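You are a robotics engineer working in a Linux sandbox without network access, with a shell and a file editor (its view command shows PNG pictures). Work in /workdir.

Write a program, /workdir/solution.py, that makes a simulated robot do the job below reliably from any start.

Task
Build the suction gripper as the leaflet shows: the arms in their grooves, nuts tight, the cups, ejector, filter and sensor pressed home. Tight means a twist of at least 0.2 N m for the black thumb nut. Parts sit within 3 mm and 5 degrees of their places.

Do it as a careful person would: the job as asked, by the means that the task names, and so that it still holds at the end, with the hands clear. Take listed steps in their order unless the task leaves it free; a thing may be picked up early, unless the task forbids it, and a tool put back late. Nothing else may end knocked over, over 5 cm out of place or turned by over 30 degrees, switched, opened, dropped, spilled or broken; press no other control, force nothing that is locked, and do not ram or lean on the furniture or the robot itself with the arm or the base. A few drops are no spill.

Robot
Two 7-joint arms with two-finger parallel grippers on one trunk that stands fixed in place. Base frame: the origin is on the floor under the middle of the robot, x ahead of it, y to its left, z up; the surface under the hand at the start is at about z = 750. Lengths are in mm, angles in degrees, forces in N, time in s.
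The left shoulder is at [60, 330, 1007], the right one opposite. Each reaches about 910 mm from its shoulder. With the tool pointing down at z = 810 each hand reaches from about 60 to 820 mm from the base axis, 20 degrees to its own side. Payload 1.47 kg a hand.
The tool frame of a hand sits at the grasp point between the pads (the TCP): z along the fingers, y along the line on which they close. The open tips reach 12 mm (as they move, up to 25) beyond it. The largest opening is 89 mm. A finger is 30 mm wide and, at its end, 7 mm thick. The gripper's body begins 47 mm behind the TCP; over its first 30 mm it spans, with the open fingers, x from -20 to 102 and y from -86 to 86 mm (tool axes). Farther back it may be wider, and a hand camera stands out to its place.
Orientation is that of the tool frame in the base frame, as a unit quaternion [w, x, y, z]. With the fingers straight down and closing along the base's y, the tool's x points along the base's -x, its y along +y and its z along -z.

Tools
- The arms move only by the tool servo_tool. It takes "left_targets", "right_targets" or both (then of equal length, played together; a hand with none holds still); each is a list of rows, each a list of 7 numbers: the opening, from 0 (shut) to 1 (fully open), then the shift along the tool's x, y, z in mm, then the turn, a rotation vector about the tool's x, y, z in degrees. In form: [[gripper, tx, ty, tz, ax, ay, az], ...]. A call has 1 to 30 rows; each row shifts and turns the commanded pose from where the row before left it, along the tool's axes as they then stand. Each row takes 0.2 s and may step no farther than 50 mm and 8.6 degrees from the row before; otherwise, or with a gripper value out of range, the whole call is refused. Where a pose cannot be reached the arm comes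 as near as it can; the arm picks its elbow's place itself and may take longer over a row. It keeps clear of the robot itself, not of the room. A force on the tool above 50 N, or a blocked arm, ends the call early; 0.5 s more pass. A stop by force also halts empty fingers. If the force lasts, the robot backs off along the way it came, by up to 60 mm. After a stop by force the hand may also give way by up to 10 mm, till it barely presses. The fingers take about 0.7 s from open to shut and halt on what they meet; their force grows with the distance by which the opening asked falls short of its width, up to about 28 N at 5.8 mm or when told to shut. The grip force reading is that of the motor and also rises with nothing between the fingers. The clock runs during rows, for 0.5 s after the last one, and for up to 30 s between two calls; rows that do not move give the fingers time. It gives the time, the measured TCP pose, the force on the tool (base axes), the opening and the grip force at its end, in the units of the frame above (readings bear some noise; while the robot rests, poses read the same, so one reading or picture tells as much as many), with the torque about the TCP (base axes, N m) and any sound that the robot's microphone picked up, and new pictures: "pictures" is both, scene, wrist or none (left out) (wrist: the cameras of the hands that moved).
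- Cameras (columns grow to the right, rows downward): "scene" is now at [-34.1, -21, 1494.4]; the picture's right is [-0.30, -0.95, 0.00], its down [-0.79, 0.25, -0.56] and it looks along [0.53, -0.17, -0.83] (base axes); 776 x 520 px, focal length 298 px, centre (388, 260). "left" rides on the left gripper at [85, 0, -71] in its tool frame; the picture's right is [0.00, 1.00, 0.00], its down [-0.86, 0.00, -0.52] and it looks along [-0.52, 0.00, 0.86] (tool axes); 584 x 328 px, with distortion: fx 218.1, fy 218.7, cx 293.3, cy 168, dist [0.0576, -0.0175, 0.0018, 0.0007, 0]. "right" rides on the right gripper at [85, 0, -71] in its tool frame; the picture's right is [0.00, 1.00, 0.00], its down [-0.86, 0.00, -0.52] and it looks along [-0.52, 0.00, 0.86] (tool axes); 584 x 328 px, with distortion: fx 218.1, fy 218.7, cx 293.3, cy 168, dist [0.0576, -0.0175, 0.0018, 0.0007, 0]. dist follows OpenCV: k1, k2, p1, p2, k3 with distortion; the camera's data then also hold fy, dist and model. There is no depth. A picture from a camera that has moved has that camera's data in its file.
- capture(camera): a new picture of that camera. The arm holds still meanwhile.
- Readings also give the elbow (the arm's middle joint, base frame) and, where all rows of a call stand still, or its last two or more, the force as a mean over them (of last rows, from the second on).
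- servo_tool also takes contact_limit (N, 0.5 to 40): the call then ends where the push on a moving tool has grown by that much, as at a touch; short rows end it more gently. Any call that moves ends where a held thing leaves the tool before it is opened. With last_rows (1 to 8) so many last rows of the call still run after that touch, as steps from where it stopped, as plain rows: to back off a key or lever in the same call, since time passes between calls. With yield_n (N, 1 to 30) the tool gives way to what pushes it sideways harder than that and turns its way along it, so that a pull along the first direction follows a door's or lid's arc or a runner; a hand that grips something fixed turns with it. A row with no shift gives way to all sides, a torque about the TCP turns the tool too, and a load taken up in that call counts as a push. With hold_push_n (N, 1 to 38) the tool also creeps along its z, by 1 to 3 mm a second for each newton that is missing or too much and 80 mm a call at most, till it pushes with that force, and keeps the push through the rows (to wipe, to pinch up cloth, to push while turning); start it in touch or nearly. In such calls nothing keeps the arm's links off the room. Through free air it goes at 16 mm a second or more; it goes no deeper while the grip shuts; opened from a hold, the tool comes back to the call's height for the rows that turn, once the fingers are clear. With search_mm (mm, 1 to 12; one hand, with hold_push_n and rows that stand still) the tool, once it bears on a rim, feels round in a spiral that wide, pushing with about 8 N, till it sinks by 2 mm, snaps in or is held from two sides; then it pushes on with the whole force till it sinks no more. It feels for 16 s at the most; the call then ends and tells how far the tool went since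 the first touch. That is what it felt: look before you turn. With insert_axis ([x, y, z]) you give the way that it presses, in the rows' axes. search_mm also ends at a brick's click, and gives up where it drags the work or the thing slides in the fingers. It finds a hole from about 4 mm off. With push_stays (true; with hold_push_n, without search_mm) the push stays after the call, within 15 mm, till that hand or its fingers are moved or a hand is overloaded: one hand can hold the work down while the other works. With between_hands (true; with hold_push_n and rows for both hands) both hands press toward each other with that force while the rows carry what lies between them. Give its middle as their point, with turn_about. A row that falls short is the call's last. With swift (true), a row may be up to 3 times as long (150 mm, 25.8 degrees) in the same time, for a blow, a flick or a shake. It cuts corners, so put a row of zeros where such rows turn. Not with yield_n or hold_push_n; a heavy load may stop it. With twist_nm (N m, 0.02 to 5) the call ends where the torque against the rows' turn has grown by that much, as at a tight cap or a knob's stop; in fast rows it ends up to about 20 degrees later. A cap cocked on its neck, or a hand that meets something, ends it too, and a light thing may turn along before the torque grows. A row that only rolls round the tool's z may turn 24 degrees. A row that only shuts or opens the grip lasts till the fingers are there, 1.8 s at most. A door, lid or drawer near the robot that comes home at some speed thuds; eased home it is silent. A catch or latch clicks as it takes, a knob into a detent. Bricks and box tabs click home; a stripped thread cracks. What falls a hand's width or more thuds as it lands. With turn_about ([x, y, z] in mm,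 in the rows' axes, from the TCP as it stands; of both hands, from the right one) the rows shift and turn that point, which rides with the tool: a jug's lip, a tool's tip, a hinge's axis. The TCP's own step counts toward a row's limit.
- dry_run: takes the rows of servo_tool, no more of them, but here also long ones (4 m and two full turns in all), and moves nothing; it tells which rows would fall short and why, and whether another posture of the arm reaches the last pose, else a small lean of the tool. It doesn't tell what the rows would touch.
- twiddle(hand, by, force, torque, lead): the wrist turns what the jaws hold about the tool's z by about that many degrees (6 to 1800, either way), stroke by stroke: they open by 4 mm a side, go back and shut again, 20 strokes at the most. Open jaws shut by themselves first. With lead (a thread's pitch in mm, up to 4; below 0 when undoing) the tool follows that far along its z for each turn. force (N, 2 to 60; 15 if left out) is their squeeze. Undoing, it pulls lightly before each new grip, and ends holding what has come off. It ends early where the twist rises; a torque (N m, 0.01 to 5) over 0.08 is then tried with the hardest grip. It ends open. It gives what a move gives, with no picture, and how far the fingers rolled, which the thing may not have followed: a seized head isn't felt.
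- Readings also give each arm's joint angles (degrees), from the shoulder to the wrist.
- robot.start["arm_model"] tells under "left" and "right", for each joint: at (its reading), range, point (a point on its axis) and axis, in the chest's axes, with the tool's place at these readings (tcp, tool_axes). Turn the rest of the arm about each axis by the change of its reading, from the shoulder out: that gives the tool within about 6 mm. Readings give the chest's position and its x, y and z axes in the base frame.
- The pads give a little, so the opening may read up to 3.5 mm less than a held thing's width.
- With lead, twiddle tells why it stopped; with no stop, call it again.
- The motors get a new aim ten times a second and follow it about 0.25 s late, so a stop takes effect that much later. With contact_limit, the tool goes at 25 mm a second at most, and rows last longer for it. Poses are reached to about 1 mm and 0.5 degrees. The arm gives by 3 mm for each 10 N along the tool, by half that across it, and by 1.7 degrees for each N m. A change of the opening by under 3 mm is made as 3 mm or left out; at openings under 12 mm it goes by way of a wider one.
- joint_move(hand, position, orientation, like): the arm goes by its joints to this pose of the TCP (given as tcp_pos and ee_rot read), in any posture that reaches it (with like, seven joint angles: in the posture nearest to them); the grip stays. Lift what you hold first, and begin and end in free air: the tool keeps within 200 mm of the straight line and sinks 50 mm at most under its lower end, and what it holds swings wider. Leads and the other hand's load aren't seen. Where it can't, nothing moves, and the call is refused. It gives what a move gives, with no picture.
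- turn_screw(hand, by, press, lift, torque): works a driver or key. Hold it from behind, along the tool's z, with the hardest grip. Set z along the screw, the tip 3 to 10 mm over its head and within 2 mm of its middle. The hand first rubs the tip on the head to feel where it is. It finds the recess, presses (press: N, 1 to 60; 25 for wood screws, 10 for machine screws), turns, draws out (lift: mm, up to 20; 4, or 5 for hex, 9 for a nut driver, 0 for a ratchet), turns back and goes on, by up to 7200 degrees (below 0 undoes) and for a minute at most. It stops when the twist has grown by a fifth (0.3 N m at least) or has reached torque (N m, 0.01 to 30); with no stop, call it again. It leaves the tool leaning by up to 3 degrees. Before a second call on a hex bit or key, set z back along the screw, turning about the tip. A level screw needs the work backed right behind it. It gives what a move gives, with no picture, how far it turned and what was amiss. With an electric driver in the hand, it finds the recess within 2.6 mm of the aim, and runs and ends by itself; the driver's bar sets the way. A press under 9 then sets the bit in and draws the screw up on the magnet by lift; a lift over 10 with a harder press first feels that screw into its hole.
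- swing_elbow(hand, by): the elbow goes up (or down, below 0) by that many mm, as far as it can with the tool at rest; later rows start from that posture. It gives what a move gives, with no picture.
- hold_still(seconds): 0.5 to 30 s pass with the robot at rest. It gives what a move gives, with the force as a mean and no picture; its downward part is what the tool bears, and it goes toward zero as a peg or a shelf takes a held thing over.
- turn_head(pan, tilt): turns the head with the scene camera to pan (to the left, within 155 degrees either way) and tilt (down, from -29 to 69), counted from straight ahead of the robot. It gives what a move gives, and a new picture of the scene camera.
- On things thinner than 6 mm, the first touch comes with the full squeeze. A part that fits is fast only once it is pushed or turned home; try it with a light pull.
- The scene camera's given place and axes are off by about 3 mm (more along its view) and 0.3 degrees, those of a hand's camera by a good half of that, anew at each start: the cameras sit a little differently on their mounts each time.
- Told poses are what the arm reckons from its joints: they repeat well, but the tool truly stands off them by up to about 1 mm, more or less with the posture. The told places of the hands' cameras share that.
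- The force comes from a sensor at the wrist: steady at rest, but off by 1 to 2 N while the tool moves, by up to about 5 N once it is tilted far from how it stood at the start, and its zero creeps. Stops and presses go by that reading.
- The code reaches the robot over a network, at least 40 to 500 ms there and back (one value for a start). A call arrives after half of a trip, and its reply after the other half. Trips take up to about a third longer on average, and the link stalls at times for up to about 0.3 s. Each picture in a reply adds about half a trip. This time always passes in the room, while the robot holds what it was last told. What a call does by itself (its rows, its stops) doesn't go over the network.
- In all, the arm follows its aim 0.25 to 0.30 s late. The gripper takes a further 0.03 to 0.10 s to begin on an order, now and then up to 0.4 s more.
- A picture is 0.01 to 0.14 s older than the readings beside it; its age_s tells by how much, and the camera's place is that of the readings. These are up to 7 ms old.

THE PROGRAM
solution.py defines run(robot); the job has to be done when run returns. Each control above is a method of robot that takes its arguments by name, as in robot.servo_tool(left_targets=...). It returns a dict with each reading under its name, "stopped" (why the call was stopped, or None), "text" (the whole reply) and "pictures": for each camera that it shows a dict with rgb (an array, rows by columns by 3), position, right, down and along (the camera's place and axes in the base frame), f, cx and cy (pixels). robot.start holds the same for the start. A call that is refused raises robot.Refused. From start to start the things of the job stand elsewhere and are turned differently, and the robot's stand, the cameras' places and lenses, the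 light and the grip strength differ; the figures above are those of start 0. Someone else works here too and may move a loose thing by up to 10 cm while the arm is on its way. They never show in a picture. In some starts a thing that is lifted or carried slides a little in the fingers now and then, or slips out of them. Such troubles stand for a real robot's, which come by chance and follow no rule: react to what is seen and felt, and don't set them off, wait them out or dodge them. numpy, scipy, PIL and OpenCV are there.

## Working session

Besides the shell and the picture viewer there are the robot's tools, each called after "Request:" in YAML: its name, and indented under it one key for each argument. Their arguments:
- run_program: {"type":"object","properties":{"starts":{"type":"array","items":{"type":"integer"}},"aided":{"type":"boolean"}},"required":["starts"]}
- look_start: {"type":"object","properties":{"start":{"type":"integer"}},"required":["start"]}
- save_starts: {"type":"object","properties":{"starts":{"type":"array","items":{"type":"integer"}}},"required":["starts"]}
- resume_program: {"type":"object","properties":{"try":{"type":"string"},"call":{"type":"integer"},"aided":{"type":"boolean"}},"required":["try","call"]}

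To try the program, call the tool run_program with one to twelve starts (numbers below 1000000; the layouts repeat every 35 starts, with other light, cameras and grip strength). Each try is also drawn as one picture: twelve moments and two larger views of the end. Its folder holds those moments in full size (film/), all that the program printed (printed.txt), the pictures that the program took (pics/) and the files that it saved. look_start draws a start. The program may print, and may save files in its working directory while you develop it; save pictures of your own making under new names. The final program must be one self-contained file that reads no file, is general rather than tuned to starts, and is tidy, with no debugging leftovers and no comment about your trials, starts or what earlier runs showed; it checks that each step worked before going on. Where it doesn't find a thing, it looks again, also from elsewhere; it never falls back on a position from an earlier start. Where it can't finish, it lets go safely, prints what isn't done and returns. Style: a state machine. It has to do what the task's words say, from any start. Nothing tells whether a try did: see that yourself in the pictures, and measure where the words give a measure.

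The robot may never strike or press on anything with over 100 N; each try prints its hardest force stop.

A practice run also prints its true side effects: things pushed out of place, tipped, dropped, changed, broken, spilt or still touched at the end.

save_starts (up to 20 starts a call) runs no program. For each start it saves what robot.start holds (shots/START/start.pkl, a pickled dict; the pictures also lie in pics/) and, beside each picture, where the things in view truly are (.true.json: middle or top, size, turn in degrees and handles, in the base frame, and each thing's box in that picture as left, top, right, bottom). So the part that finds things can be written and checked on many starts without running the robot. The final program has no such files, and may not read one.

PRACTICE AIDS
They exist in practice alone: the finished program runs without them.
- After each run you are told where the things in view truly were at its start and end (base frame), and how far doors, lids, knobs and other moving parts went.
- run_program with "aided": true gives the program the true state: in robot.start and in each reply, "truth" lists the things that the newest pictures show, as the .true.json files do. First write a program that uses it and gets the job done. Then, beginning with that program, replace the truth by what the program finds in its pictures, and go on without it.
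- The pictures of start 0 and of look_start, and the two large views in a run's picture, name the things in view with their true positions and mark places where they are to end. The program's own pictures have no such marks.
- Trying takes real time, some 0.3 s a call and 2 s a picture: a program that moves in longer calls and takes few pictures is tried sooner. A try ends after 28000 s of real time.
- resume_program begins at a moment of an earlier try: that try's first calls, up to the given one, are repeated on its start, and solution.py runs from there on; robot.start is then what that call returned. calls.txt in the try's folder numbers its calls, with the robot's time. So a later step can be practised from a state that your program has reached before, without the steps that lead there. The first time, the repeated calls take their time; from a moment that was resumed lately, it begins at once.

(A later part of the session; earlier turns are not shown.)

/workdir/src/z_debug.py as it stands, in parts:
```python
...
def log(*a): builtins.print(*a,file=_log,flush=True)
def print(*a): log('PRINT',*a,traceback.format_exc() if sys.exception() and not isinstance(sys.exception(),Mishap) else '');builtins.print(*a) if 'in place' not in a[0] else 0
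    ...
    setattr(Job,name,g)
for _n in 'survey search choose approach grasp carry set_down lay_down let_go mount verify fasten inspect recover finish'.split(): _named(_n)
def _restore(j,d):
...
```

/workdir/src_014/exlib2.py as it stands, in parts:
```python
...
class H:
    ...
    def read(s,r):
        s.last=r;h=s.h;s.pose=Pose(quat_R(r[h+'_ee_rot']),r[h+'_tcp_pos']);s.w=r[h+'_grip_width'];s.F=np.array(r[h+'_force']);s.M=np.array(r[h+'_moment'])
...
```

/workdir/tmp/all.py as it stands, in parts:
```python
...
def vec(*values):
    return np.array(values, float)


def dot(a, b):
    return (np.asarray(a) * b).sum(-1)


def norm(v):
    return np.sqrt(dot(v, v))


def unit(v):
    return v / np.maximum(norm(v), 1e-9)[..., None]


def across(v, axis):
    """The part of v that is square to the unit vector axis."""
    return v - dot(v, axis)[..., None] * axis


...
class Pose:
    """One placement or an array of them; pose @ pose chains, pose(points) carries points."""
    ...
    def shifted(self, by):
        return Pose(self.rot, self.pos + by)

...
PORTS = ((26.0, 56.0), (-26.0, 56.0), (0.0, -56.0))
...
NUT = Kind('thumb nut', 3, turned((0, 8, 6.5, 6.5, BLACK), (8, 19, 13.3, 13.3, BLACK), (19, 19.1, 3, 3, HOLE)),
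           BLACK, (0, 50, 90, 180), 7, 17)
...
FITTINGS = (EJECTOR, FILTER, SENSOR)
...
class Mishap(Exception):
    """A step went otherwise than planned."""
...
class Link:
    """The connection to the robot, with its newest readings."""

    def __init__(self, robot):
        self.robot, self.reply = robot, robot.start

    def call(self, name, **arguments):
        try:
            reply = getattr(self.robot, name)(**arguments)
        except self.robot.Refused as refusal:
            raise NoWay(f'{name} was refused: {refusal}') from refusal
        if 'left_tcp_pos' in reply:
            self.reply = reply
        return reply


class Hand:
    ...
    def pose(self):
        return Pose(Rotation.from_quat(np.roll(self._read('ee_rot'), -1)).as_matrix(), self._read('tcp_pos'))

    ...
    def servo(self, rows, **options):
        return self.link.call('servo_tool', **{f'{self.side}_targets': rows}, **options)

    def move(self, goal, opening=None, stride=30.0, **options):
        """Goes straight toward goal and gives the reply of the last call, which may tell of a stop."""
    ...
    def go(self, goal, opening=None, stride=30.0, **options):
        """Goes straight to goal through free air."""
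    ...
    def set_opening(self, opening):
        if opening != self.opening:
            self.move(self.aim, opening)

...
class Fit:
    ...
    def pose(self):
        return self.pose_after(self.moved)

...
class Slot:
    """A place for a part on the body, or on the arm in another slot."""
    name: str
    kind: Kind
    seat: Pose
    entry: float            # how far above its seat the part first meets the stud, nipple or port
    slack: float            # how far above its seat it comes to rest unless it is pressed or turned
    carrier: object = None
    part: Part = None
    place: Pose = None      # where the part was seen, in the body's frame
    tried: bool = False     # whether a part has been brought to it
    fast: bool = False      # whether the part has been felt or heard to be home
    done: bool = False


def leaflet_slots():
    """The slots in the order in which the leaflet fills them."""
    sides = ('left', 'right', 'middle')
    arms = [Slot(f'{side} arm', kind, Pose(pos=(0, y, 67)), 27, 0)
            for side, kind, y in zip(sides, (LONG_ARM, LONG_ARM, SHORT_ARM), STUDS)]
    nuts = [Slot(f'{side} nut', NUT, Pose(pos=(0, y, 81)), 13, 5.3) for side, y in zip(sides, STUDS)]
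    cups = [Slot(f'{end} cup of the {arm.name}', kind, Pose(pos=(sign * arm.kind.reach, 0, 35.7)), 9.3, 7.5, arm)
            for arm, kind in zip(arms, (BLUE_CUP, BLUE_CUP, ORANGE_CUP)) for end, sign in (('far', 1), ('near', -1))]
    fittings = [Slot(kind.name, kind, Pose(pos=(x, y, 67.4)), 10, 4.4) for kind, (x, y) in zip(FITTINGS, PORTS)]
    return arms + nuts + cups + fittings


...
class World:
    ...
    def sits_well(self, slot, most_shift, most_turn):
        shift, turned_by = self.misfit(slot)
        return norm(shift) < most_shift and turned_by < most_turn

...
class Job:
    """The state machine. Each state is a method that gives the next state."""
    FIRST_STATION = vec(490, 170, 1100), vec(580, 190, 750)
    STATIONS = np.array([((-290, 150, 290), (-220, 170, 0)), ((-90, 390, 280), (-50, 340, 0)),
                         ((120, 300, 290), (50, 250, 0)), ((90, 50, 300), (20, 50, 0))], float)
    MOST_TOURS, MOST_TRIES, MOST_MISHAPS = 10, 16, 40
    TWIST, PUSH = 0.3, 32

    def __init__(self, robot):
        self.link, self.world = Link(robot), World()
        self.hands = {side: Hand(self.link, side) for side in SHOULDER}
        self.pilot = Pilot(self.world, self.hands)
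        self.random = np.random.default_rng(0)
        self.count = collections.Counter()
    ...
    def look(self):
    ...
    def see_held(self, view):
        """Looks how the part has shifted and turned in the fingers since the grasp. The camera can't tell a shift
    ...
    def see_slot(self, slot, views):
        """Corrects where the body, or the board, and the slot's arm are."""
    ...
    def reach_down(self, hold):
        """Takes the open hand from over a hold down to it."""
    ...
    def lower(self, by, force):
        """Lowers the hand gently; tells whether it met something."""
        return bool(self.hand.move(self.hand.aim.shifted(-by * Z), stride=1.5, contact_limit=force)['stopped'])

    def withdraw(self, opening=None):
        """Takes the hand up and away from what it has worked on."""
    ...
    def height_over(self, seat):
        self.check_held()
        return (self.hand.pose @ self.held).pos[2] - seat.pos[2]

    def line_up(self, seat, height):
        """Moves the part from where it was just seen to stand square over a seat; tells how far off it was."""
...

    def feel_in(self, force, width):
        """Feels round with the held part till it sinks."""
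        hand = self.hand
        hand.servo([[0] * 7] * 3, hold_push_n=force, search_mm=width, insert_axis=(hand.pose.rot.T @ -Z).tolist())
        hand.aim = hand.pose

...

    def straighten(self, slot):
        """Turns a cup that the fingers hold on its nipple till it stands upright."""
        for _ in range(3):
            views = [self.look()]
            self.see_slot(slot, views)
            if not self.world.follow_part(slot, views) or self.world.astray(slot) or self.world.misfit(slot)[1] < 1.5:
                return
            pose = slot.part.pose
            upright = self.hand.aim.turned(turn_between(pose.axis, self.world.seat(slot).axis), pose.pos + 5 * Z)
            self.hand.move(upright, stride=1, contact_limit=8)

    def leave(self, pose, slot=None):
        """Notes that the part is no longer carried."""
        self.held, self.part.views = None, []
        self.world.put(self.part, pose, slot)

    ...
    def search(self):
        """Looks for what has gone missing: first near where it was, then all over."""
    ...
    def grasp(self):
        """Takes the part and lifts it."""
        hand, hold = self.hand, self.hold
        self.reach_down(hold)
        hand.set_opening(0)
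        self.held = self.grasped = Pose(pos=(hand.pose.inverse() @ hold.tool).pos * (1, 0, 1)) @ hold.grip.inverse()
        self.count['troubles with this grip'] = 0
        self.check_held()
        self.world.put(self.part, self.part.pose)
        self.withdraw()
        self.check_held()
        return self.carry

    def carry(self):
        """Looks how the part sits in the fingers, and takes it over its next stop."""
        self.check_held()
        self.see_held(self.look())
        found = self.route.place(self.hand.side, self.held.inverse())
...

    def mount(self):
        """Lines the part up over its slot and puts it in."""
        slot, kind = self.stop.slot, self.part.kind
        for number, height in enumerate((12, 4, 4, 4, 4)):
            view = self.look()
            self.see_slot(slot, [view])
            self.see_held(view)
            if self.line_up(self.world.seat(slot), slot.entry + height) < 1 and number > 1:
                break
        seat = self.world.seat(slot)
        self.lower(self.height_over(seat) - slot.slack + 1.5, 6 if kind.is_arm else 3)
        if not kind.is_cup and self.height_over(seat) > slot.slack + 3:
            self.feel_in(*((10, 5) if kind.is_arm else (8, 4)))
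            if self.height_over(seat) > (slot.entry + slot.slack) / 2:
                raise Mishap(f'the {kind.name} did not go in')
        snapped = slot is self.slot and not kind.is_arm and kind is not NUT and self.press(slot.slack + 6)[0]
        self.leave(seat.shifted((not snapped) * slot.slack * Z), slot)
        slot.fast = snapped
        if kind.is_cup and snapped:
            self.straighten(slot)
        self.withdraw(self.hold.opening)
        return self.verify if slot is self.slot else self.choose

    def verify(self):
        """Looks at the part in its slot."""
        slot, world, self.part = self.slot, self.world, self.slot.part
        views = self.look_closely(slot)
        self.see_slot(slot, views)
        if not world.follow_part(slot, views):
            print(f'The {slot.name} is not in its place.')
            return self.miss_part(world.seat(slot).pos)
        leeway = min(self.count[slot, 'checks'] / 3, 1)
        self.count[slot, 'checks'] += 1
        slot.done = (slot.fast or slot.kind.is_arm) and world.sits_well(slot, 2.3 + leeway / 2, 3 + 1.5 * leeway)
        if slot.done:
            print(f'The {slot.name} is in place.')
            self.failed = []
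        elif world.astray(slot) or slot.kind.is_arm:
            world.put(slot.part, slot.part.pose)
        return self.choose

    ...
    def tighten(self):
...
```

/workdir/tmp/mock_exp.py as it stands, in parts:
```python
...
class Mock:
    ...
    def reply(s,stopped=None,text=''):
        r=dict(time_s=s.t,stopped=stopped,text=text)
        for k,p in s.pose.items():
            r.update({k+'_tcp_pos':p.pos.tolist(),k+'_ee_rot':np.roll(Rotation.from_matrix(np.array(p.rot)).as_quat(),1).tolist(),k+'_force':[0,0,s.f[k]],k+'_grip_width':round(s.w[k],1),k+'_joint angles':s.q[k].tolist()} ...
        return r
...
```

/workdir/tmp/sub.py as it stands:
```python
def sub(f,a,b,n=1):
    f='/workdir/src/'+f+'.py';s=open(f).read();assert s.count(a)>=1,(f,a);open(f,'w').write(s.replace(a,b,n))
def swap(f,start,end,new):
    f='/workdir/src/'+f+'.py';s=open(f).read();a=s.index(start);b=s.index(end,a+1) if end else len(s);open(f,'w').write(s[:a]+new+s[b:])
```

```bash
cd /workdir; for s in 26 22 8 43; do echo == $s; grep -h EXP runs/016_start$s/log.txt | sed -e 's/  */ /g; s/\[ /[/g' | cut -c1-200; done; grep -h "STEP A" runs/016_start26/log.txt runs/016_start22/log.txt | sed -e 's/  */ /g; s/\[ /[/g'
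```

```text
== 26
EXP A IN sensor lean 31 touch [0.1 -0.8 9.2] after [-0.1 -0.5 5.7] F[0.5 0.9 9. ] end [0.1 -0.5 5.8] F[-2. 2.2 0.1] T15
EXP B out sensor lean 31 touch [-0.6 -0.3 9.8] after [0.2 -0.3 7. ] F[-0.4 -0. 4.5] end [-0. -0.6 7.9] F[-0.2 -0.3 1.1] T19
EXP C IN sensor lean 30 touch [-0.2 -0.1 9.6] after [-0.3 -0.1 5.8] F[-1.1 0.7 4.2] end [-0.2 -0.1 5.8] F[-0.5 0.9 1.6] T19
EXP D IN sensor lean 32 touch [-0.1 -0.3 9.9] after [0.1 -0.2 5.5] F[1.1 -0.2 1.4] end [0.2 -0.2 5.6] F[1.4 -1.6 2.8] T12
EXP E IN sensor lean 31 touch [0.1 -0.4 9.8] after [0.2 -0.3 5.8] F[2.5 -1. 4.9] end [0.2 -0.4 5.8] F[0. 0.3 0.6] T18
EXP A IN sensor lean 29 touch [0.1 -0.2 9.6] after [0.1 -0.3 5.3] F[1.3 -1.1 10.5] end [0.3 -0.2 5.3] F[-0.3 0.6 1.8] T15
EXP B out sensor lean 32 touch [0.7 -0.4 9.1] after [0.5 -0.4 7. ] F[0.2 -0.3 4.1] end [0.7 -0.4 8. ] F[-2.2 0.3 1.4] T19
EXP C out sensor lean 29 touch [0.2 -0.1 9. ] after [0.3 -0.2 7.3] F[-0.6 0.7 4.2] end [0.1 -0.3 8.8] F[-0.5 0.5 1. ] T18
EXP D IN sensor lean 31 touch [0.3 -0.1 9.7] after [0.4 -0.2 4.8] F[3.2 2.3 7.5] end [0.4 -0.2 4.8] F[-0.2 0.7 1.4] T25
EXP E out sensor lean 29 touch [0.1 -0.1 9.8] after [-0.1 -0.1 7.7] F[-0.7 1.2 3.9] end [0.1 0.1 8.4] F[2.1 -0.5 1.7] T19
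== 22
EXP A IN sensor lean 45 touch [-0.3 0.9 10.4] after [-0.3 1.1 6. ] F[-0.2 0.1 10.9] end [-0.3 1.1 6.2] F[2.9 -1.2 0.2] T14
EXP B out sensor lean 46 touch [0.3 0.8 10.3] after [0.2 0.7 8. ] F[-0.7 0.7 5.3] end [0.3 0.8 9.3] F[1. -2.1 1.3] T17
EXP C out sensor lean 46 touch [0.5 0.5 10.4] after [-0.4 -1.7 10.8] F[1.3 -0.7 5.1] end [-0.4 0.1 11. ] F[-0.1 0.2 -0.2] T16
EXP D IN sensor lean 46 touch [0.4 0.6 9.7] after [0.9 0.6 5.3] F[2.4 -3.9 7.3] end [0.8 0.6 5.5] F[0.9 -2.3 1. ] T24
EXP E out sensor lean 45 touch [0.1 0.3 9.9] after [-0. 0.5 7.2] F[1.1 -0.1 4.2] end [-0.1 0.5 7. ] F[0.6 -0.1 0.2] T16
EXP A IN sensor lean 45 touch [0.2 0.3 10.5] after [0.1 0.7 6. ] F[0.2 -0.8 10.6] end [-0.1 0.6 6. ] F[0.8 -0.2 0.9] T14
EXP B out sensor lean 45 touch [0.3 0.5 10.3] after [0.2 0.7 8.5] F[1.1 -0.8 4.8] end [0.3 0.4 9.3] F[0.6 -0.2 1.4] T16
EXP C out sensor lean 45 touch [0.5 0.2 10.1] after [0.1 0.3 7.7] F[0.7 -0.9 3.9] end [0.2 0.2 8.6] F[-1.6 0.5 1.7] T16
EXP D IN sensor lean 47 touch [0.3 0.5 10.3] after [1. 0.4 5.1] F[1. -1.2 6.5] end [0.9 0.5 5.8] F[2.3 -1.7 -0.1] T23
EXP E out sensor lean 45 touch [0.4 0.3 10.2] after [0.3 0.3 7.1] F[-1.7 0.9 5.1] end [0.4 0.4 8.5] F[-2.1 -0.2 1.4] T17
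== 8
EXP A IN sensor lean 60 touch [0.9 0.7 9.8] after [0.8 0.6 6. ] F[-0.6 1.2 8.3] end [0.9 0.7 5.9] F[-0.2 -1.5 1.5] T12
EXP B out sensor lean 59 touch [0.1 1.1 9.4] after [0.1 0.7 7.1] F[0.2 -0.4 4.9] end [0.3 0.8 8.4] F[-0.7 -0.1 1.2] T16
EXP C out sensor lean 61 touch [0.3 0.4 9.7] after [0.6 0.6 6. ] F[-1.2 0.9 4.4] end [0.5 0.6 6.9] F[1.2 1.2 4.4] T18
EXP D IN sensor lean 60 touch [0.3 0.5 9.7] after [0.1 0.3 4.9] F[0.5 2.6 7.9] end [0.2 0.2 5.3] F[-0.7 2.7 0.6] T23
EXP E out sensor lean 60 touch [0.4 0.5 9.1] after [0.4 0.5 7.7] F[-0.8 0.1 5. ] end [0.5 0.2 8.4] F[-0.6 0.2 1.4] T16
EXP A IN sensor lean 59 touch [-0. 0.5 9.2] after [0.2 0.4 5.9] F[0.1 0.5 9.3] end [0.2 0.4 5.9] F[1.3 0.9 1.2] T12
EXP B out sensor lean 59 touch [0. 0.1 9.2] after [0.1 0.3 7.7] F[-1.4 0.7 3.8] end [0.2 0.3 8.3] F[1.8 -0.1 1.8] T16
EXP C out sensor lean 59 touch [-0.2 0.4 10.1] after [0.1 0.5 7.6] F[0.3 0.4 5. ] end [0.2 0.5 8.3] F[1.7 -0.6 2. ] T16
EXP D IN sensor lean 60 touch [0.1 0.6 8.9] after [1.5 0.6 4.9] F[-6. -3. 8.5] end [1.6 0.4 5. ] F[-2.3 -0.9 0.9] T24
EXP E out sensor lean 59 touch [0.8 0.5 9.9] after [1. 0.5 7.6] F[-2.6 1.7 4.2] end [1.2 0.3 8.3] F[-0.2 0.2 1.4] T16
== 43
EXP A IN sensor lean 59 touch [-0.2 -0.1 9.2] after [-0. 0.1 6.1] F[0.4 -0.8 10. ] end [-0. 0.2 6.2] F[1.9 -0.4 1.4] T14
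EXP B out sensor lean 59 touch [-0.1 0. 10.2] after [0. 0.2 7.6] F[-0.4 0.1 4.7] end [0.1 -0.1 9.2] F[-0.5 1. 1.4] T18
EXP C out sensor lean 59 touch [0.2 0.1 10. ] after [0.1 0.2 7.9] F[-0.1 0.4 4.8] end [0.1 0. 8.8] F[-0.2 -0.1 1.9] T18
EXP D IN sensor lean 59 touch [0.1 -0.2 9.4] after [-0.2 -0.1 5. ] F[6.1 -3.5 7.7] end [-0.1 -0. 5.1] F[1.9 -0.3 1.5] T24
EXP E out sensor lean 59 touch [0.1 0.1 9.2] after [0.2 -0.3 8.8] F[-0.4 1. 4.3] end [0.2 -0.1 9.2] F[-0.2 0.7 1. ] T18
EXP A out sensor lean 59 touch [0.1 -0.3 10.1] after [0.2 -0.2 6.3] F[-1. 0.1 8.4] end [0.2 -0.3 6.3] F[-0.3 0.3 0.5] T14
EXP B out sensor lean 59 touch [0.5 0.1 10.1] after [0.5 0.2 7.8] F[0.2 0. 4.7] end [0.5 0.2 8.5] F[1.6 -0.1 1.7] T18
EXP C out sensor lean 59 touch [0.4 0.1 10. ] after [0.3 0.2 6.6] F[-3.1 2.1 1.9] end [0.2 0.1 6.6] F[1.7 -0.6 1.4] T18
EXP D IN sensor lean 59 touch [0.5 0. 9.9] after [-0.4 0.1 4.8] F[0.3 2.6 7. ] end [-0.5 -0.2 5.3] F[-2.6 2.2 -0.1] T24
EXP E out sensor lean 60 touch [-0.2 -0.1 9.7] after [0.1 -0.3 8.4] F[0.2 0.7 4.1] end [0. 0.1 9. ] F[-0. 0.2 1.3] T18
 STEP A touch [0.1 -0.8 9.2] [0.2 -0.4 0.3]
 STEP A 3 [-0.2 -0.5 9. ] [0.8 -0.8 2.8]
 STEP A 5 [-0.1 -0.5 8.6] [-1. 0.6 3.3]
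 STEP A 7 [-0.1 -0.4 7.4] [1.5 -1.8 6.9]
 STEP A 9 [-0.1 -0.5 7. ] [-0.5 0.2 7.5]
 STEP A 11 [-0.1 -0.5 5.7] [0.5 0.9 9. ]
 STEP A touch [0.1 -0.2 9.6] [0.5 -0.3 0.7]
 STEP A 3 [-0. -0.3 8.7] [0.4 -0.5 2.9]
 STEP A 5 [-0. -0.4 8.2] [-0.4 0.9 4.3]
 STEP A 7 [-0. -0.3 7.8] [0.2 0.1 5.6]
 STEP A 9 [-0.2 -0.1 7.3] [-1. 1.1 7.1]
 STEP A 11 [0.1 -0.3 5.3] [1.3 -1.1 10.5]
 STEP A touch [-0.3 0.9 10.4] [-0.1 -0.3 0.5]
 STEP A 3 [-0.3 0.8 9.7] [-0.1 -0.2 1.9]
 STEP A 5 [-0.3 1. 9. ] [1.4 -0.3 3. ]
 STEP A 7 [-0.3 0.7 7.9] [-1.8 0.8 6.6]
 STEP A 9 [-0.4 0.7 7.6] [-0.3 -0.3 7.3]
 STEP A 11 [-0.3 1.1 6.4] [0.6 -0.5 9.3]
 STEP A 12 [-0.3 1.1 6. ] [-0.2 0.1 10.9]
 STEP A touch [0.2 0.3 10.5] [-0.4 0.1 0.5]
 STEP A 3 [0.2 0.3 9.7] [-0.4 0.2 1.9]
 STEP A 5 [0.1 0.3 8.9] [0.9 0.2 4.3]
 STEP A 7 [0.2 0.2 8.5] [0.7 -0.5 5.5]
 STEP A 9 [0.2 0.3 7.9] [-0. -0.1 7.1]
 STEP A 11 [0. 0.6 6.4] [-1. 0.5 8.7]
 STEP A 12 [0.1 0.7 6. ] [0.2 -0.8 10.6]
```

```bash
cd /workdir && cat tmp/mounts.py | head -40; python tmp/mounts.py 014 'socket' | cut -c1-220 | head -30; python tmp/mounts.py 014 'nut' | cut -c1-200 | head -50
```

```text
# one line for each mount attempt
import re,glob,sys
for f in sorted(glob.glob('/workdir/runs/%s_*/log.txt'%sys.argv[1])):
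    L=open(f).read().split('\n');st=f.split('start')[1].split('/')[0]
    for i,l in enumerate(L):
        if not l.startswith('MOUNT'): continue
        j=next(j for j in range(i+1,len(L)) if L[j][:1].isupper() and not L[j].startswith('PRINT'))
        B=L[i+1:j];pl=next(x for x in L[i::-1] if x.strip().startswith('place'))
        k=max([n for n,x in enumerate(B) if 'line_up' in x],default=0);tr=[x for x in B[:k+1] if 'trace' in x]
        name=pl.split(' tilt')[0].strip()[6:];kind=tr[-1].split(' q')[0].strip()[6:] if tr else '?'
        if not re.search(sys.argv[2],kind): continue
        e=re.search(r'true err (\[.*\]) tilt (\d+)',tr[-1]) if tr else None
        went=[re.search(r'touch: (\[.*?\])',x).group(1) for x in B if 'since the first' in x]
        snap=[re.search(r'F (\[.*?\])',B[n-1]).group(1).split()[-1][:-1] for n,x in enumerate(B) if 'snap' in x]
        after=[x for x in L[j:j+25] if 'follow_part' in x][:1];pr=[x[6:] for x in B if x.startswith('PRINT')]
        print(st,i,name[:14],kind[:8] if kind[:4] not in name else '',re.search(r'(left|right) c.*? (lean \d+)',pl).group(2),e and e.group(1),'went',*went,'snap',*snap,'|',*(pr or [re.sub(r'.*?\[','[',a,count=1).split('(')[0] for a in after]))
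13 265 left nut thumb nu lean 1 [-0.2 -0.2  0.3] went snap | [0.  0.  6.1] 0.8 
13 349 right nut thumb nu lean 1 [ 0.4 -0.1  1.3] went snap | [-0.2 -0.1  6.2] 1.1 
13 430 middle nut thumb nu lean 15 [ 0.6 -0.3  2.1] went snap | [ 0.2 -0.2  5.9] 1.1 
20 281 left nut thumb nu lean 13 [ 0.4 -0.4  0.8] went snap | [0.2 0.  6.3] 0.5 
20 361 right nut thumb nu lean 1 [ 0.3 -0.6  0.2] went snap | [0.  0.3 6.2] 0.8 
20 441 middle nut thumb nu lean 1 [-0.4 -0.4 -0.4] went snap | [0.1 0.1 6. ] 0.9 
27 304 left nut thumb nu lean 0 [ 0.5  0.3 -0.4] went snap | [-0.  -0.1  5.8] 0.5 
27 385 right nut thumb nu lean 0 [-0.   0.7 -0.7] went snap | [-0.  -0.2  5.6] 0.2 
27 468 middle nut thumb nu lean 1 [ 0.6  0.6 -7.5] went [-0.5, -0.1, -0.8] snap | [-0.1 -0.3  5.4] 0.2 
30 347 left nut thumb nu lean 1 [-1.4 -0.5 -0.4] went snap | [ 0.3 -0.1  6. ] 1.0 
30 426 right nut thumb nu lean 0 [-0.2  0.3  0.8] went snap | [-0.1 -0.3  5.7] 0.9 
30 510 middle nut thumb nu lean 15 [ 5.7 10.6 -6.6] went snap | [  0.1  -3.8 -10.6] 27.8 
32 318 left nut thumb nu lean 1 [-1.1  0.4 -1.4] went snap | [0.2 0.  6.3] 1.2 
32 400 right nut thumb nu lean 1 [-0.8  1.2 -1.2] went [-0.4, 0.3, -2.0] snap | [-0.1  0.2  6.1] 0.4 
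32 499 middle nut thumb nu lean 1 [-1.3  1.3 -0.4] went snap | [0.1 0.2 6.2] 1.2 
34 318 left nut thumb nu lean 16 [0.2 1.2 1.3] went snap | [-0.2 -0.3  6. ] 0.7 
34 402 right nut thumb nu lean 1 [ 0.1  1.6 -0.7] went [-0.4, 0.1, -0.4] snap | [-0.1  0.1  6.8] 1.2 
34 482 middle nut thumb nu lean 1 [-0.5  1.4  0.5] went snap | [-0.1 -0.   5.6] 0.5 
35 726 left nut thumb nu lean 1 [ 1.7 -0.2  1.7] went snap | [-0.1 -0.2  6.3] 0.9 
35 806 right nut thumb nu lean 1 [ -4.4  -6.4 -13.8] went snap | [  0.2  -0.1 -16.7] 2.8 
35 890 right nut thumb nu lean 0 [ 1.7 -0.4  1.5] went snap | [-0.2 -0.2  6.2] 0.3 
36 219 left nut thumb nu lean 0 [0.6 0.4 0.3] went snap | [-0.3  0.1  6.4] 1.0 
36 303 right nut thumb nu lean 1 [-9.6 -8.7 -5.8] went snap | [  1.    0.4 -19.1] 4.0 
36 592 right nut thumb nu lean 1 [-1.  -0.3 -5.1] went snap | [ 0.  -0.1  6.1] 0.7 
36 687 middle nut thumb nu lean 16 [-0.1  0.8  1. ] went snap | [ 0.1 -0.1  6. ] 0.8 
43 266 left nut thumb nu lean 1 [ 0.3 -0.   0.4] went snap | [-0.1  0.   6.2] 0.9 
43 347 right nut thumb nu lean 1 [ 1.3 -0.6  0.6] went [-2.0, -0.3, -0.8] snap | [-0.1 -0.3  6. ] 0.5 
43 427 middle nut thumb nu lean 1 [ 2.4 -0.5 -1.1] went snap | [-0.1 -0.   6.2] 0.6 
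46 351 left nut thumb nu lean 31 [ 0.6 -1.9  0.7] went snap | [0.2 0.3 5.8] 0.5 
46 432 right nut thumb nu lean 0 [1.3 0.9 1.3] went snap | [-0.3 -0.3  5.9] 0.5 
46 514 middle nut thumb nu lean 1 [1.1 0.5 1. ] went snap | [-0.2 -0.2  5.4] 0.9 
58 269 left nut thumb nu lean 0 [-0.8 -0.7  0.4] went [-0.2, 0.1, -0.2] snap | [ 0.1 -0.   6.2] 0.6 
58 374 right nut thumb nu lean 1 [ 0.2 -1.1  0.9] went snap | [-0.1 -0.2  5.8] 0.6 
58 457 middle nut thumb nu lean 1 [ 0.3 -1.8  0.6] went snap | [0.  0.  6.3] 0.5 
```

```bash
cd /workdir && python - <<'E'
import re,glob,numpy as np
rows=[]
for f in glob.glob('runs/015_*/log.txt'):
    for l in open(f):
        if l.startswith('EXP') and 'wig' in l:
            v=lambda k:np.array(re.search(k+r' \[(.*?)\]',l).group(1).split(),float)
            rows.append((l.split()[1],v('end')[2],v('wig')))
for kind in 'thumb','ejector','filter','sensor':
    for name,sel in ('in',lambda z:z<7.5),('out',lambda z:z>=7.5):
        R=np.array([[w[3]-w[1],w[0]-w[2]] for k,z,w in rows if k==kind and sel(z)])
        if len(R): print(kind,name,len(R),'dF',np.percentile(R[:,0],[0,10,50,90,100]).round(1),'move',np.percentile(R[:,1],[0,10,50,90,100]).round(1))
for k,z,w in rows:
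    if k=='thumb': print(z,round(w[3]-w[1],1),round(w[0]-w[2],1),end=' | ')
E
```

```text
thumb in 27 dF [2.1 4.  5.  6.2 7. ] move [-0.1  0.   0.   0.3  1.3]
thumb out 3 dF [4.2 4.3 4.5 4.5 4.5] move [0.  0.  0.  0.7 0.9]
ejector in 56 dF [-0.3 -0.2  0.   0.4  6.2] move [2.  3.  3.6 4.2 4.5]
ejector out 269 dF [-0.9  0.   2.6  5.9  8.9] move [-0.1  0.3  2.5  4.1  5. ]
7.2 4.3 0.1 | 7.5 4.5 0.0 | 7.5 4.2 0.9 | 7.8 4.5 0.0 | 7.4 3.0 0.0 | 5.6 6.1 0.1 | 5.5 4.7 0.0 | 5.7 7.0 0.1 | 5.5 5.2 0.0 | 6.0 4.9 0.0 | 5.7 4.2 0.0 | 5.6 4.5 0.0 | 5.6 2.1 0.0 | 5.4 6.4 -0.1 | 4.8 5.2 0.0 | 5.7 5.7 0.0 | 6.1 5.5 0.1 | 5.8 4.7 0.1 | 5.7 4.1 1.3 | 5.7 5.6 0.1 | 5.8 4.2 0.0 | 6.2 4.7 -0.1 | 5.9 4.2 0.0 | 5.9 3.9 0.0 | 5.8 5.6 0.1 | 7.0 5.5 0.8 | 6.9 6.8 0.0 | 7.0 5.8 0.0 | 6.5 5.0 0.1 | 6.8 5.2 0.6 | 
```

```bash
cd /workdir && python - <<'E'
exec(open('/workdir/tmp/sub.py').read())
sub('c_hands','''    """The connection to the robot, with its newest readings."""

    def __init__(self, robot):
        self.robot, self.reply = robot, robot.start
''','''    """The connection to the robot, with its newest readings and the number of snaps that have been heard."""

    def __init__(self, robot):
        self.robot, self.reply, self.snaps = robot, robot.start, 0
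''')
sub('c_hands','''            self.reply = reply
        return reply
''','''            self.reply = reply
        self.snaps += 'snap' in reply['text']
        return reply
''')
swap('g_job','    def feel_in(self','    def straighten(','''    def bear(self, zero, push):
        """Sets how hard the hand pushes down, and yields sideways. zero is the force's reading in free air."""
        hand = self.hand
        return hand.move(hand.aim.shifted(hand.compliance @ (hand.force - zero - push * Z)), stride=0.8)

    def ease_off(self, zero):
        for _ in range(3):
            if norm(self.hand.force - zero) > 2:
                self.bear(zero, 0)

    def press(self, zero, travel):
        """Pushes down harder by steps till something snaps home, then eases off; tells whether the push got firm."""
        hand, snaps, start, push = self.hand, self.link.snaps, self.hand.pose.pos, 0
        while self.link.snaps == snaps and push < self.PUSH and start[2] - hand.pose.pos[2] < travel:
            step = hand.compliance @ (hand.force - zero - (push + 5) * Z) - Z - across(hand.pose.pos - start, Z) / 2
            stopped = hand.move(hand.aim.shifted(step), stride=0.8)['stopped']
            push = max((hand.force - zero)[2], 0)
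            if stopped:
                break
        self.ease_off(zero)
        return push > self.PUSH - 4

    def is_caught(self):
        """Whether something holds the part against small moves to both sides."""
        hand, middle, line, ends = self.hand, self.hand.aim, unit(across(self.hand.aim.rot[:, 1], Z)), []
        for by in 2, -2:
            hand.move(middle.shifted(by * line), stride=1)
            ends.append(dot(hand.force + hand.pose.pos, line))
        hand.move(middle, stride=1)
        return ends[1] > ends[0]

    def slide_on(self, slot):
        """Lowers an arm over its stud, feeling round if it sticks."""
        hand, seat = self.hand, self.world.seat(slot)
        self.lower(self.height_over(seat) + 1.5, 6)
        if self.height_over(seat) > 3:
            hand.servo([[0] * 7] * 3, hold_push_n=10, search_mm=5, insert_axis=(hand.pose.rot.T @ -Z).tolist())
            hand.aim = hand.pose
        return self.height_over(seat) < slot.entry / 2

    def probe(self, slot, zero):
        """Lowers the part where it is and leans on it; tells whether it has found its stud, nipple or hole."""
        seat = self.world.seat(slot)
        if not self.lower(self.height_over(seat) - slot.slack + 5, 2.5):
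            raise Mishap(f'the {self.part.kind.name} met nothing at its place')
        touched = self.height_over(seat)
        if touched < slot.entry - 4:
            return True
        for push in (4, 7, 9) if slot.snaps else (3, 5):
            self.bear(zero, push)
            if touched - self.height_over(seat) > 1.3:
                return True
        return False

    def feel_in(self, slot, zero):
        """Probes at spots round the place, the nearest first, and then takes the part as deep as it will go.
        Tells whether it stays there."""
        hand, seat, snaps = self.hand, self.world.seat(slot), self.link.snaps
        over, line = hand.aim, unit(across(hand.aim.rot[:, 1], Z))
        for number, spot in enumerate(self.SPOTS):
            if number:
                hand.move(hand.aim.shifted((over.pos[2] - hand.aim.pos[2]) * Z), stride=3)
                hand.move(over.shifted(spot @ [np.cross(Z, line), line]), stride=3)
            if self.probe(slot, zero):
                break
        else:
            return False
        if slot.snaps:
            self.press(zero, slot.entry + 2)
        else:
            self.ease_off(zero)
            self.lower(max(self.height_over(seat) - slot.slack, 0) + 2, 3)
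        return self.link.snaps > snaps or self.height_over(seat) < slot.entry - 2.8 and self.is_caught()

''')
swap('g_job','    def mount(self):','    def verify(self):','''    def mount(self):
        """Lines the part up over its slot."""
        slot = self.stop.slot
        for number, height in enumerate((12, 4, 4, 4, 4)):
            view = self.look()
            self.see_slot(slot, [view])
            self.see_held(view)
            if self.line_up(self.world.seat(slot), slot.entry + height) < 1 and number > 1:
                break
        return self.insert

    def insert(self):
        """Puts the part in, and lets it go once it is felt to stay."""
        slot, kind, snaps = self.stop.slot, self.part.kind, self.link.snaps
        if not (self.slide_on(slot) if kind.is_arm else self.feel_in(slot, self.hand.force)):
            raise Mishap(f'the {kind.name} did not go in')
        snapped = self.link.snaps > snaps
        self.leave(self.world.seat(slot).shifted((not snapped) * slot.slack * Z), slot)
        slot.fast = snapped
        if kind.is_cup and snapped:
            self.straighten(slot)
        self.withdraw(self.hold.opening)
        return self.verify if slot is self.slot else self.choose

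''')
sub('g_job','''        self.reach_down(hold)
        if kind is NUT:
            slot.fast = self.tighten()
        elif kind.is_cup:
            self.hand.set_opening(0)
            slot.fast = slot.fast and self.world.sits_well(slot, 2.3, 14) or any(self.press(slot.slack + 6))
            self.straighten(slot)
            self.hand.set_opening(hold.opening)
        else:
            self.lower(14, 3)
            slot.fast = any(self.press(slot.slack + 4))
''','''        self.reach_down(hold)
        zero, snaps = self.hand.force, self.link.snaps
        if kind is NUT:
            slot.fast = self.tighten()
        elif kind.is_cup:
            self.hand.set_opening(0)
            if not (slot.fast and self.world.sits_well(slot, 2.3, 14)):
                slot.fast = self.press(zero, slot.entry + 4) or self.link.snaps > snaps
            self.straighten(slot)
            self.hand.set_opening(hold.opening)
        else:
            self.lower(14, 3)
            slot.fast = self.press(zero, slot.entry + 2) or self.link.snaps > snaps
''')
sub('g_job','''    MOST_TOURS, MOST_TRIES''','''    SPOTS = vec((0, 0), (1.6, 0), (-1.6, 0), (0, 1.4), (0, -1.4), (3.2, 0), (-3.2, 0),
                (1.8, 1.5), (-1.8, -1.5), (-1.8, 1.5), (1.8, -1.5))
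    MOST_TOURS, MOST_TRIES''')
sub('e_world','''    carrier: object = None
''','''    snaps: bool = False     # whether it is a push fit
    carrier: object = None
''')
sub('e_world',"35.7)), 9.3, 7.5, arm)","35.7)), 9.3, 7.5, True, arm)")
sub('e_world',"    fittings = [Slot(kind.name, kind, Pose(pos=(x, y, 67.4)), 10, 4.4) for kind, (x, y) in zip(FITTINGS, PORTS)]","    fittings = [Slot(kind.name, kind, Pose(pos=(*port, 67.4)), 10, 4.4, True) for kind, port in zip(FITTINGS, PORTS)]")
sub('z_debug',"let_go mount verify","let_go mount insert verify")
E
grep -n "look 7[6-9]\|look 8[0-3]\|refresh\|detect" runs/015_start22/log.txt | sed -n '1,60p' | cut -c1-200 | tail -30; cat tmp/show.py
```

```text
1125:  #720 look 83
1211:      detect missing [] (0.3s)
1212:      detect missing [] (0.0s)
1213:      detect missing [] (0.0s)
1220:      refresh ejector True est [403.4  -2.8 773.6] tilt 179.2 yaw -2.1 | true err [0.4 0.2 0.6] tilt 180 yaw 128.0 (0.4s)
1250:      refresh ejector True est [402.   -1.4 759.5] tilt 90.0 yaw 152.8 | true err [1.  0.6 0.5] tilt 90 yaw 62.0 (0.1s)
1473:      detect missing [] (0.2s)
1474:      detect missing [] (0.0s)
1475:      detect missing [] (0.0s)
1482:      refresh ejector True est [400.8  -1.6 773.8] tilt 179.8 yaw -20.7 | true err [0.8 0.4 0.8] tilt 0 yaw -21.0 (0.4s)
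1512:      refresh ejector True est [400.7   1.7 772.1] tilt 31.9 yaw -34.4 | true err [-1.3  0.7 13.1] tilt 90 yaw -118.0 (0.1s)
1518:      refresh ejector True est [404.    1.3 759.5] tilt 90.0 yaw -28.6 | true err [2.  0.3 0.5] tilt 90 yaw -118.0 (0.1s)
1692:      detect missing [] (0.3s)
1693:      detect missing [] (0.0s)
1694:      detect missing [] (0.0s)
1701:      refresh ejector True est [395.5   2.1 773.8] tilt 178.2 yaw 105.6 | true err [-2.5  2.1  0.8] tilt 0 yaw 38.0 (0.1s)
1707:      refresh ejector True est [398.6   0.7 775.5] tilt 178.8 yaw 93.9 | true err [0.6 0.7 2.5] tilt 0 yaw 38.0 (0.2s)
1737:      refresh ejector True est [406.8  -6.6 759.5] tilt 90.0 yaw 151.9 | true err [ 7.8 -4.6  0.5] tilt 90 yaw 62.0 (0.1s)
1863:      detect missing [] (0.2s)
1864:      detect missing [] (0.0s)
1865:      detect missing [] (0.0s)
1872:      refresh ejector True est [397.2   2.2 773.5] tilt 180.0 yaw 95.7 | true err [0.2 0.2 0.5] tilt 180 yaw 51.0 (0.2s)
1902:      refresh ejector True est [402.    0.5 759.5] tilt 90.0 yaw 154.0 | true err [-0.   0.5  0.5] tilt 90 yaw 61.0 (0.1s)
2156:      detect missing [] (0.2s)
2157:      detect missing [] (0.0s)
2158:      detect missing [] (0.0s)
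2165:      refresh ejector True est [409.8 -33.6 759. ] tilt 90.0 yaw -75.4 | true err [ 0.8  0.4 -0. ] tilt 90 yaw 14.0 (0.2s)
2434:      detect missing [] (0.2s)
2435:      detect missing [] (0.0s)
2436:      detect missing [] (0.0s)
exec(open('/workdir/tmp/off.py').read());exec(open('/workdir/tmp/looks.py').read())
eval('show(%s)'%sys.argv[1])
```

```bash
cd /workdir && cat tmp/looks.py tmp/off.py | head -70; for n in 1482 1701 1737 1872 1250; do sed -n "$((n-3)),$((n))p" runs/015_start22/log.txt | grep -o "look [0-9]*"; done; cat src/d_vision.py | sed -n 1,200p
```

```text
# exec after off.py: load(run) -> list of dicts; build(d) -> (W, view, part, held)
def load(run):
    out=[];f=open(glob.glob('/workdir/runs/%s/looks.pkl'%run)[0],'rb')
    while True:
        try: out.append(pickle.load(f))
        except EOFError: return out
_laid={}
def world_from(d):
    w=World();sl=w.slots+w.sockets;w.board,w.body,w.leaflet=[d[k] and Pose(*d[k]) for k in('board','body','leaflet')]
    if w.leaflet:
        key=tuple(w.leaflet.pos)
        if key not in _laid: w.lay_out();_laid.clear();_laid[key]=(w.floor,w.bench,w.firm_bench)
        w.floor,w.bench,w.firm_bench=_laid[key]
    for k,p,s in d['parts']: w.parts.append(Part(KINDS[k],Pose(*p)));w.put(w.parts[-1],Pose(*p),None if s is None else sl[s])
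    for s,f in zip(sl,d['flags']): s.fast,s.done=f
    return w
def view_from(d,w,cams=None):
    h=FakeHand(d['side']);h.width=d['width'];c=(cams or d['cams'])[d['side']];h.camera,h.tint=Pose(*c[0]),c[1]
    pic=dict(d['picture']);pic['rgb']=cv2.imdecode(pic['rgb'],1);v=View(h,pic)
    if w.board: v.balance(w.things())
    return v
def show(run,numbers,zoom=3,size=45,plain=True,cols=4,out='/workdir/tmp/o.png',at=None):
    L=load(run);ims=[]
    for n in numbers:
        d=L[n];w=world_from(d);v=view_from(d,w)
        c=vec(*at) if at is not None else w.parts[d['part']].middle if d['part'] is not None else None
        around=None if c is None or not size else c+grid(*[(-size,size)]*3)
        if plain: ims.append(overlay(v,[],zoom,around))
        ims.append(overlay(v,w.things([SURROUNDINGS]),zoom,around));cv2.putText(ims[-1],'%d %s'%(n,d['state']),(3,14),0,.5,(0,255,0))
    cv2.imwrite(out,tile(ims,cols))
# offline helpers: exec(open('tmp/off.py').read())
import sys,pickle,glob,time,os
sys.path.insert(0,'/workdir/tmp');import build
exec(compile(build.source(build.ALL),'/workdir/tmp/all.py','exec'));open('/workdir/tmp/all.py','w').write(build.source(build.ALL))
np.set_printoptions(precision=2,suppress=True,linewidth=180)
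BODIES=pickle.load(open('/workdir/tmp/bodies.pkl','rb'));TRUTH0=pickle.load(open('/workdir/tmp/truth0.pkl','rb'))
NAMES='OTHER TABLE BOARD SILVER STEEL BRASS BLACK PLATE BLOCK BLUE ORANGE RED GREEN WHITE YELLOW FINGER PAPER CLOTH HOLE GREY'.split()
KIND_OF={'long silver arm':LONG_ARM,'short black arm':SHORT_ARM,'black thumb nut':NUT,'blue bellows cup':BLUE_CUP,'orange flat cup':ORANGE_CUP,'red ejector':EJECTOR,'white filter':FILTER,'green vacuum sensor':SENSOR}
class FakeHand:
    def __init__(s,side): s.side=side;s.camera=CAMERA_MOUNT;s.width=88.8;s.tint=np.zeros(3)
def load_shots(f):
    H={h:FakeHand(h) for h in SHOULDER};out=[]
    for s in pickle.load(open(f,'rb')):
        h=H[s['side']];h.width=s['width'];v=View(h,s['picture']);v.tag=s['tag'];v.truth=s['truth'];out.append(v)
    return int(f.split('start')[1].split('/')[0].split('_')[0]),H,out
def tile(ims,cols):
    H=max(i.shape[0] for i in ims);W=max(i.shape[1] for i in ims)
    ims=[cv2.copyMakeBorder(i,0,H-i.shape[0],0,W-i.shape[1],cv2.BORDER_CONSTANT) for i in ims]
    while len(ims)%cols: ims.append(np.zeros_like(ims[0]))
    return np.vstack([np.hstack(ims[i:i+cols]) for i in range(0,len(ims),cols)])
def overlay(v,things,zoom=1,around=None,col=(0,0,255)):
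    im=cv2.resize(np.ascontiguousarray(v.rgb[...,::-1]),None,fx=zoom,fy=zoom,interpolation=cv2.INTER_CUBIC);P=Patch(v,things)
    for s,p in things:
        pts,_=s.edges(p.inverse()(v.camera.pos));uv,d=v.project(p(pts));ok=v.frames(uv)&(d>5)
        ok&=cv2.dilate(np.minimum(P.depth,1e4),np.ones((2,2)))[np.clip(uv[:,1].round().astype(int),0,327),np.clip(uv[:,0].round().astype(int),0,583)]>d-2
        for a in uv[ok]: cv2.circle(im,tuple(np.round(((a+.5)*zoom-.5)*4).astype(int)),2,col,-1,cv2.LINE_AA,2)
    if around is not None:
        uv,_=v.project(around);lo=np.clip(uv.min(0),0,v.size-2).astype(int)*zoom;hi=np.clip(uv.max(0),2,v.size).astype(int)*zoom;im=im[lo[1]:hi[1],lo[0]:hi[0]]
    return im
def load_world(f,which='gt'):
    s,H,V=load_shots(f);d=pickle.load(open(f.replace('shots',which),'rb'));W=World()
    W.board,W.body,W.leaflet=Pose(*d['board']),Pose(*d['body']),Pose(*d['leaflet'])
    for h in H: H[h].camera=Pose(*d['cams'][h])
    W.parts=[Part(KINDS[k],Pose(r,p)) for k,r,p in d['parts']]
    W.lay_out()
    for v in V: v.balance(W.things())
    return s,H,V,W
look 107
look 124
look 128
look 141
look 94

# ---------------------------------------------------------------- pictures

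# How each material looks under balanced light, once lit and once shaded: share, then mean and spread of
# log brightness, log red/green and log blue/green, and how the last two change with the first. In hundredths.
COLOURS = np.array([
#COLOURS
]).reshape(-1, 2, 9) / 100
DARK = 10.0
EDGE_WORTH = 5.0
VARIED = (OTHER, STEEL, PAPER, CLOTH)


def colour_features(rgb):
    red, green, blue = np.moveaxis(np.log(rgb + np.float32(DARK)), -1, 0)
    return (red + green + blue) / 3, red - green, blue - green


def usual_rgb(material):
    bright, red, blue = np.moveaxis(COLOURS[material, 0, 1:4], -1, 0)
    return np.exp((bright - (red + blue) / 3)[..., None] + np.stack([red, 0 * red, blue], -1)) - DARK


def likeness(material, features):
    """Log density of the pixels' colours for a material."""
    best = np.full(features[0].shape, -np.inf, np.float32)
    for row in COLOURS[material].astype(np.float32):
        (share,), mean, spread, slope = np.split(row, (1, 4, 7))
        bright = features[0] - mean[0]
        off = (bright / spread[0]) ** 2
        for i in (1, 2):
            off += ((features[i] - mean[i] - slope[i - 1] * bright) / spread[i]) ** 2
        best = np.maximum(best, np.log(share / spread.prod()) - 2.76 - 5.5 * np.log1p(off / 8))
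    return best


@functools.lru_cache(maxsize=None)
def straightening(lens, distortion, focal, size):
    fx, fy, cx, cy = lens
    return cv2.initUndistortRectifyMap(
        np.array([[fx, 0, cx], [0, fy, cy], [0, 0, 1]]), np.array(distortion), None,
        np.array([[focal, 0, cx], [0, focal, cy], [0, 0, 1]]), size, cv2.CV_32FC1)


@functools.lru_cache(maxsize=4)
def smoothed(view):
    return cv2.GaussianBlur(view.rgb.astype(np.float32), (0, 0), 0.6)


def crisp(rgb):
    """The picture with each pixel of a blurred edge given the colour of the edge's nearer side."""
    image = cv2.GaussianBlur(rgb.astype(np.float32), (0, 0), 0.6)
    across_x, across_y = cv2.Sobel(image, -1, 1, 0), cv2.Sobel(image, -1, 0, 1)
    way = np.arctan2(2 * dot(across_x, across_y), dot(across_x, across_x) - dot(across_y, across_y)) / 2
    pixels = np.moveaxis(np.indices(way.shape, np.float32)[::-1], 0, -1)
    one, other = (cv2.remap(image, pixels + reach * np.dstack([np.cos(way), np.sin(way)]), None, cv2.INTER_LINEAR,
                            borderMode=cv2.BORDER_REPLICATE) - image for reach in (1.5, -1.5))
    nearer = np.where((norm(one) < norm(other))[..., None], one, other)
    return np.round(image + nearer * (dot(one, other) < 0)[..., None]).astype(np.uint8)


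class View:
    """A hand camera's picture, freed of its distortion."""

    def __init__(self, hand, picture):
        left, _, right = np.linalg.svd(np.stack([picture['right'], picture['down'], picture['along']], 1))
        self.hand, self.width = hand, hand.width
        self.tool = Pose(left @ right, picture['position']) @ CAMERA_MOUNT.inverse()
        self.focal, self.centre = 1.05 * picture['f'], vec(picture['cx'], picture['cy']) - 0.5
        self.size = np.array(picture['rgb'].shape[1::-1])
        lens = (picture['f'], picture.get('fy', picture['f']), *self.centre)
        maps = straightening(lens, tuple(picture.get('dist', np.zeros(5))), self.focal, tuple(self.size.tolist()))
        self.rgb = cv2.remap(np.ascontiguousarray(picture['rgb']), *maps, cv2.INTER_CUBIC,
                             borderMode=cv2.BORDER_REPLICATE)
        self.crisp, self.gain = crisp(self.rgb), np.ones(3, np.float32)

    @property
    def camera(self):
        return self.tool @ self.hand.camera

    @property
    def smooth(self):
        return smoothed(self)

    def project(self, points):
        """Pixels and depths of points."""
        camera = self.camera
        local = (points - camera.pos) @ camera.rot
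        return self.focal * local[..., :2] / np.maximum(local[..., 2:], 5) + self.centre, local[..., 2]

    def rays(self, pixels):
        """The way from the camera through each pixel, for each mm of depth."""
        rot = self.camera.rot
        return (pixels - self.centre) / self.focal @ rot[:, :2].T + rot[:, 2]

    def frames(self, pixels, border=0):
        return ((pixels >= border) & (pixels <= self.size - 1 - border)).all(-1)

    def sample(self, image, pixels, how=cv2.INTER_LINEAR):
        return cv2.remap(image, pixels.astype(np.float32), None, how)

    def balance(self, things):
        """Sets the colour gains that give the table and the board their usual colours."""
        patch = Patch(self, things, step=6)
        ratio = np.log(usual_rgb(patch.material) / np.maximum(self.rgb[patch.window], 5))
        level, board, plain = ratio.mean(-1), patch.material == BOARD, np.isin(patch.material, (TABLE, BOARD))
        if board.sum() > 300:
            self.hand.tint = np.median((ratio - level[..., None])[board], 0)
        if plain.sum() > 100:
            self.gain = np.exp(np.percentile(level[plain], 40) + self.hand.tint).astype(np.float32)


class Patch:
    """A part of a view, with the depth and the material that the known things give each of its pixels."""

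    def __init__(self, view, things, around=None, step=1, jaws_hide=True):
        self.view, self.step = view, step
        self.low, high = np.zeros(2, int), view.size
        if around is not None:
            pixels, _ = view.project(around)
            self.low = np.clip(pixels.min(0), 0, view.size - 1).astype(int)
            high = np.clip(pixels.max(0) + 1, self.low + 1, view.size).astype(int)
        self.window = np.s_[self.low[1]:high[1]:step, self.low[0]:high[0]:step]
        self.pixels = np.stack(np.meshgrid(*[np.arange(a, b, step) for a, b in zip(self.low, high)]), -1)
        self.eye, self.rays = view.camera.pos, view.rays(self.pixels).astype(np.float32)
        self.depth = np.full(self.pixels.shape[:2], np.inf, np.float32)
        self.material = np.full(self.depth.shape, OTHER, np.uint8)
        for solid, pose in things + [(jaws(round(view.width)), view.tool)] * jaws_hide:
            self.paint(solid, pose)

    def paint(self, solid, pose):
        pixels, depths = self.view.project(pose(solid.corners))
        cells = (pixels - self.low) / self.step
        cut = (depths.min(1) < 5)[:, None]
        size = self.depth.shape[::-1]
        lows = np.clip(np.where(cut, 0, cells.min(1)), 0, size).astype(int)
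        highs = np.clip(np.where(cut, size, cells.max(1) + 1), 0, size).astype(int)
        for piece in np.flatnonzero((highs > lows).all(1) & (depths.max(1) > 5)):
            box = np.s_[lows[piece, 1]:highs[piece, 1], lows[piece, 0]:highs[piece, 0]]
            depth = solid.cast(pose, self.eye, self.rays[box].reshape(-1, 3), [piece])[0].reshape(self.depth[box].shape)
            self.material[box][depth < self.depth[box]] = solid.material[piece]
            self.depth[box] = np.minimum(depth, self.depth[box])

    def look_up(self, image, pixels):
        cells = np.clip(np.round((pixels - self.low) / self.step).astype(int), 0, np.array(image.shape[1::-1]) - 1)
        return image[cells[..., 1], cells[..., 0]]

    def features(self):
        raw = self.view.crisp[self.window]
        rgb = raw * self.view.gain
        glare = (raw > 248) & (rgb.min(-1, keepdims=True) > 160)
        return colour_features(np.where(glare, rgb.max(-1, keepdims=True), rgb))

    def likeness(self):
        return np.array([likeness(material, self.features) for material in range(len(COLOURS))])

    def nearest(self):
        """The least depth of the known things round each pixel."""
        return cv2.erode(np.minimum(self.depth, 1e4), np.ones((3, 3), np.uint8))

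    def expected(self):
        """How well the known things in and next to each pixel, or else anything unknown, account for its colour."""
        best = self.likeness.max(0) - 3
        reach = np.ones((5, 5) if self.step == 1 else (3, 3), np.uint8)
        for material in np.unique(self.material):
            near = cv2.dilate((self.material == material).view(np.uint8), reach) > 0
            np.maximum(best, self.likeness[material], out=best, where=near)
        return best

    def evidence(self, material, shades=()):
        """How much better this material, also in deep shades, accounts for each pixel than the known things do."""
        bright, *hues = self.features
        shaded = [likeness(material, (bright + shade, *hues)) - 1 for shade in shades]
        return np.maximum(np.max([self.likeness[material], *shaded], 0) - self.expected, -3)


class Witness:
    """Tells how well a solid at given poses accounts for what a view shows round some place."""

    def __init__(self, view, things, solid, around, budget, shades):
        pixels, _ = view.project(around)
        outline = cv2.convexHull(np.clip(pixels, -view.size, 2 * view.size).astype(np.float32))
        step = int(np.clip(np.sqrt(cv2.contourArea(outline) / budget) + 0.5, 1, 6))
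        patch = Patch(view, things, around, step)
        inside = np.zeros(patch.depth.shape, np.uint8)
        cv2.fillConvexPoly(inside, np.round((outline - patch.low) / step).astype(np.int32), 1)
        inside = inside > 0
        self.solid, self.eye, self.area = solid, patch.eye, step * step
        self.rays, self.nearest = patch.rays[inside], patch.nearest[inside] + 12
        evidence = {material: patch.evidence(material, shades)[inside] for material in set(solid.material)}
        self.evidence = np.repeat([evidence[material] for material in solid.material], 3, 0)
        number = np.where(inside, np.cumsum(inside).reshape(inside.shape) - 1, -1)
        pairs = np.c_[np.r_[number[1:].ravel(), number[:, 1:].ravel()], np.r_[number[:-1].ravel(), number[:, :-1].ravel()]]
        self.one, self.other = pairs[pairs.min(1) >= 0].T
        shade = np.log(view.smooth[patch.window][inside] + 2 * DARK)
        contrast = norm(shade[self.one] - shade[self.other])
```

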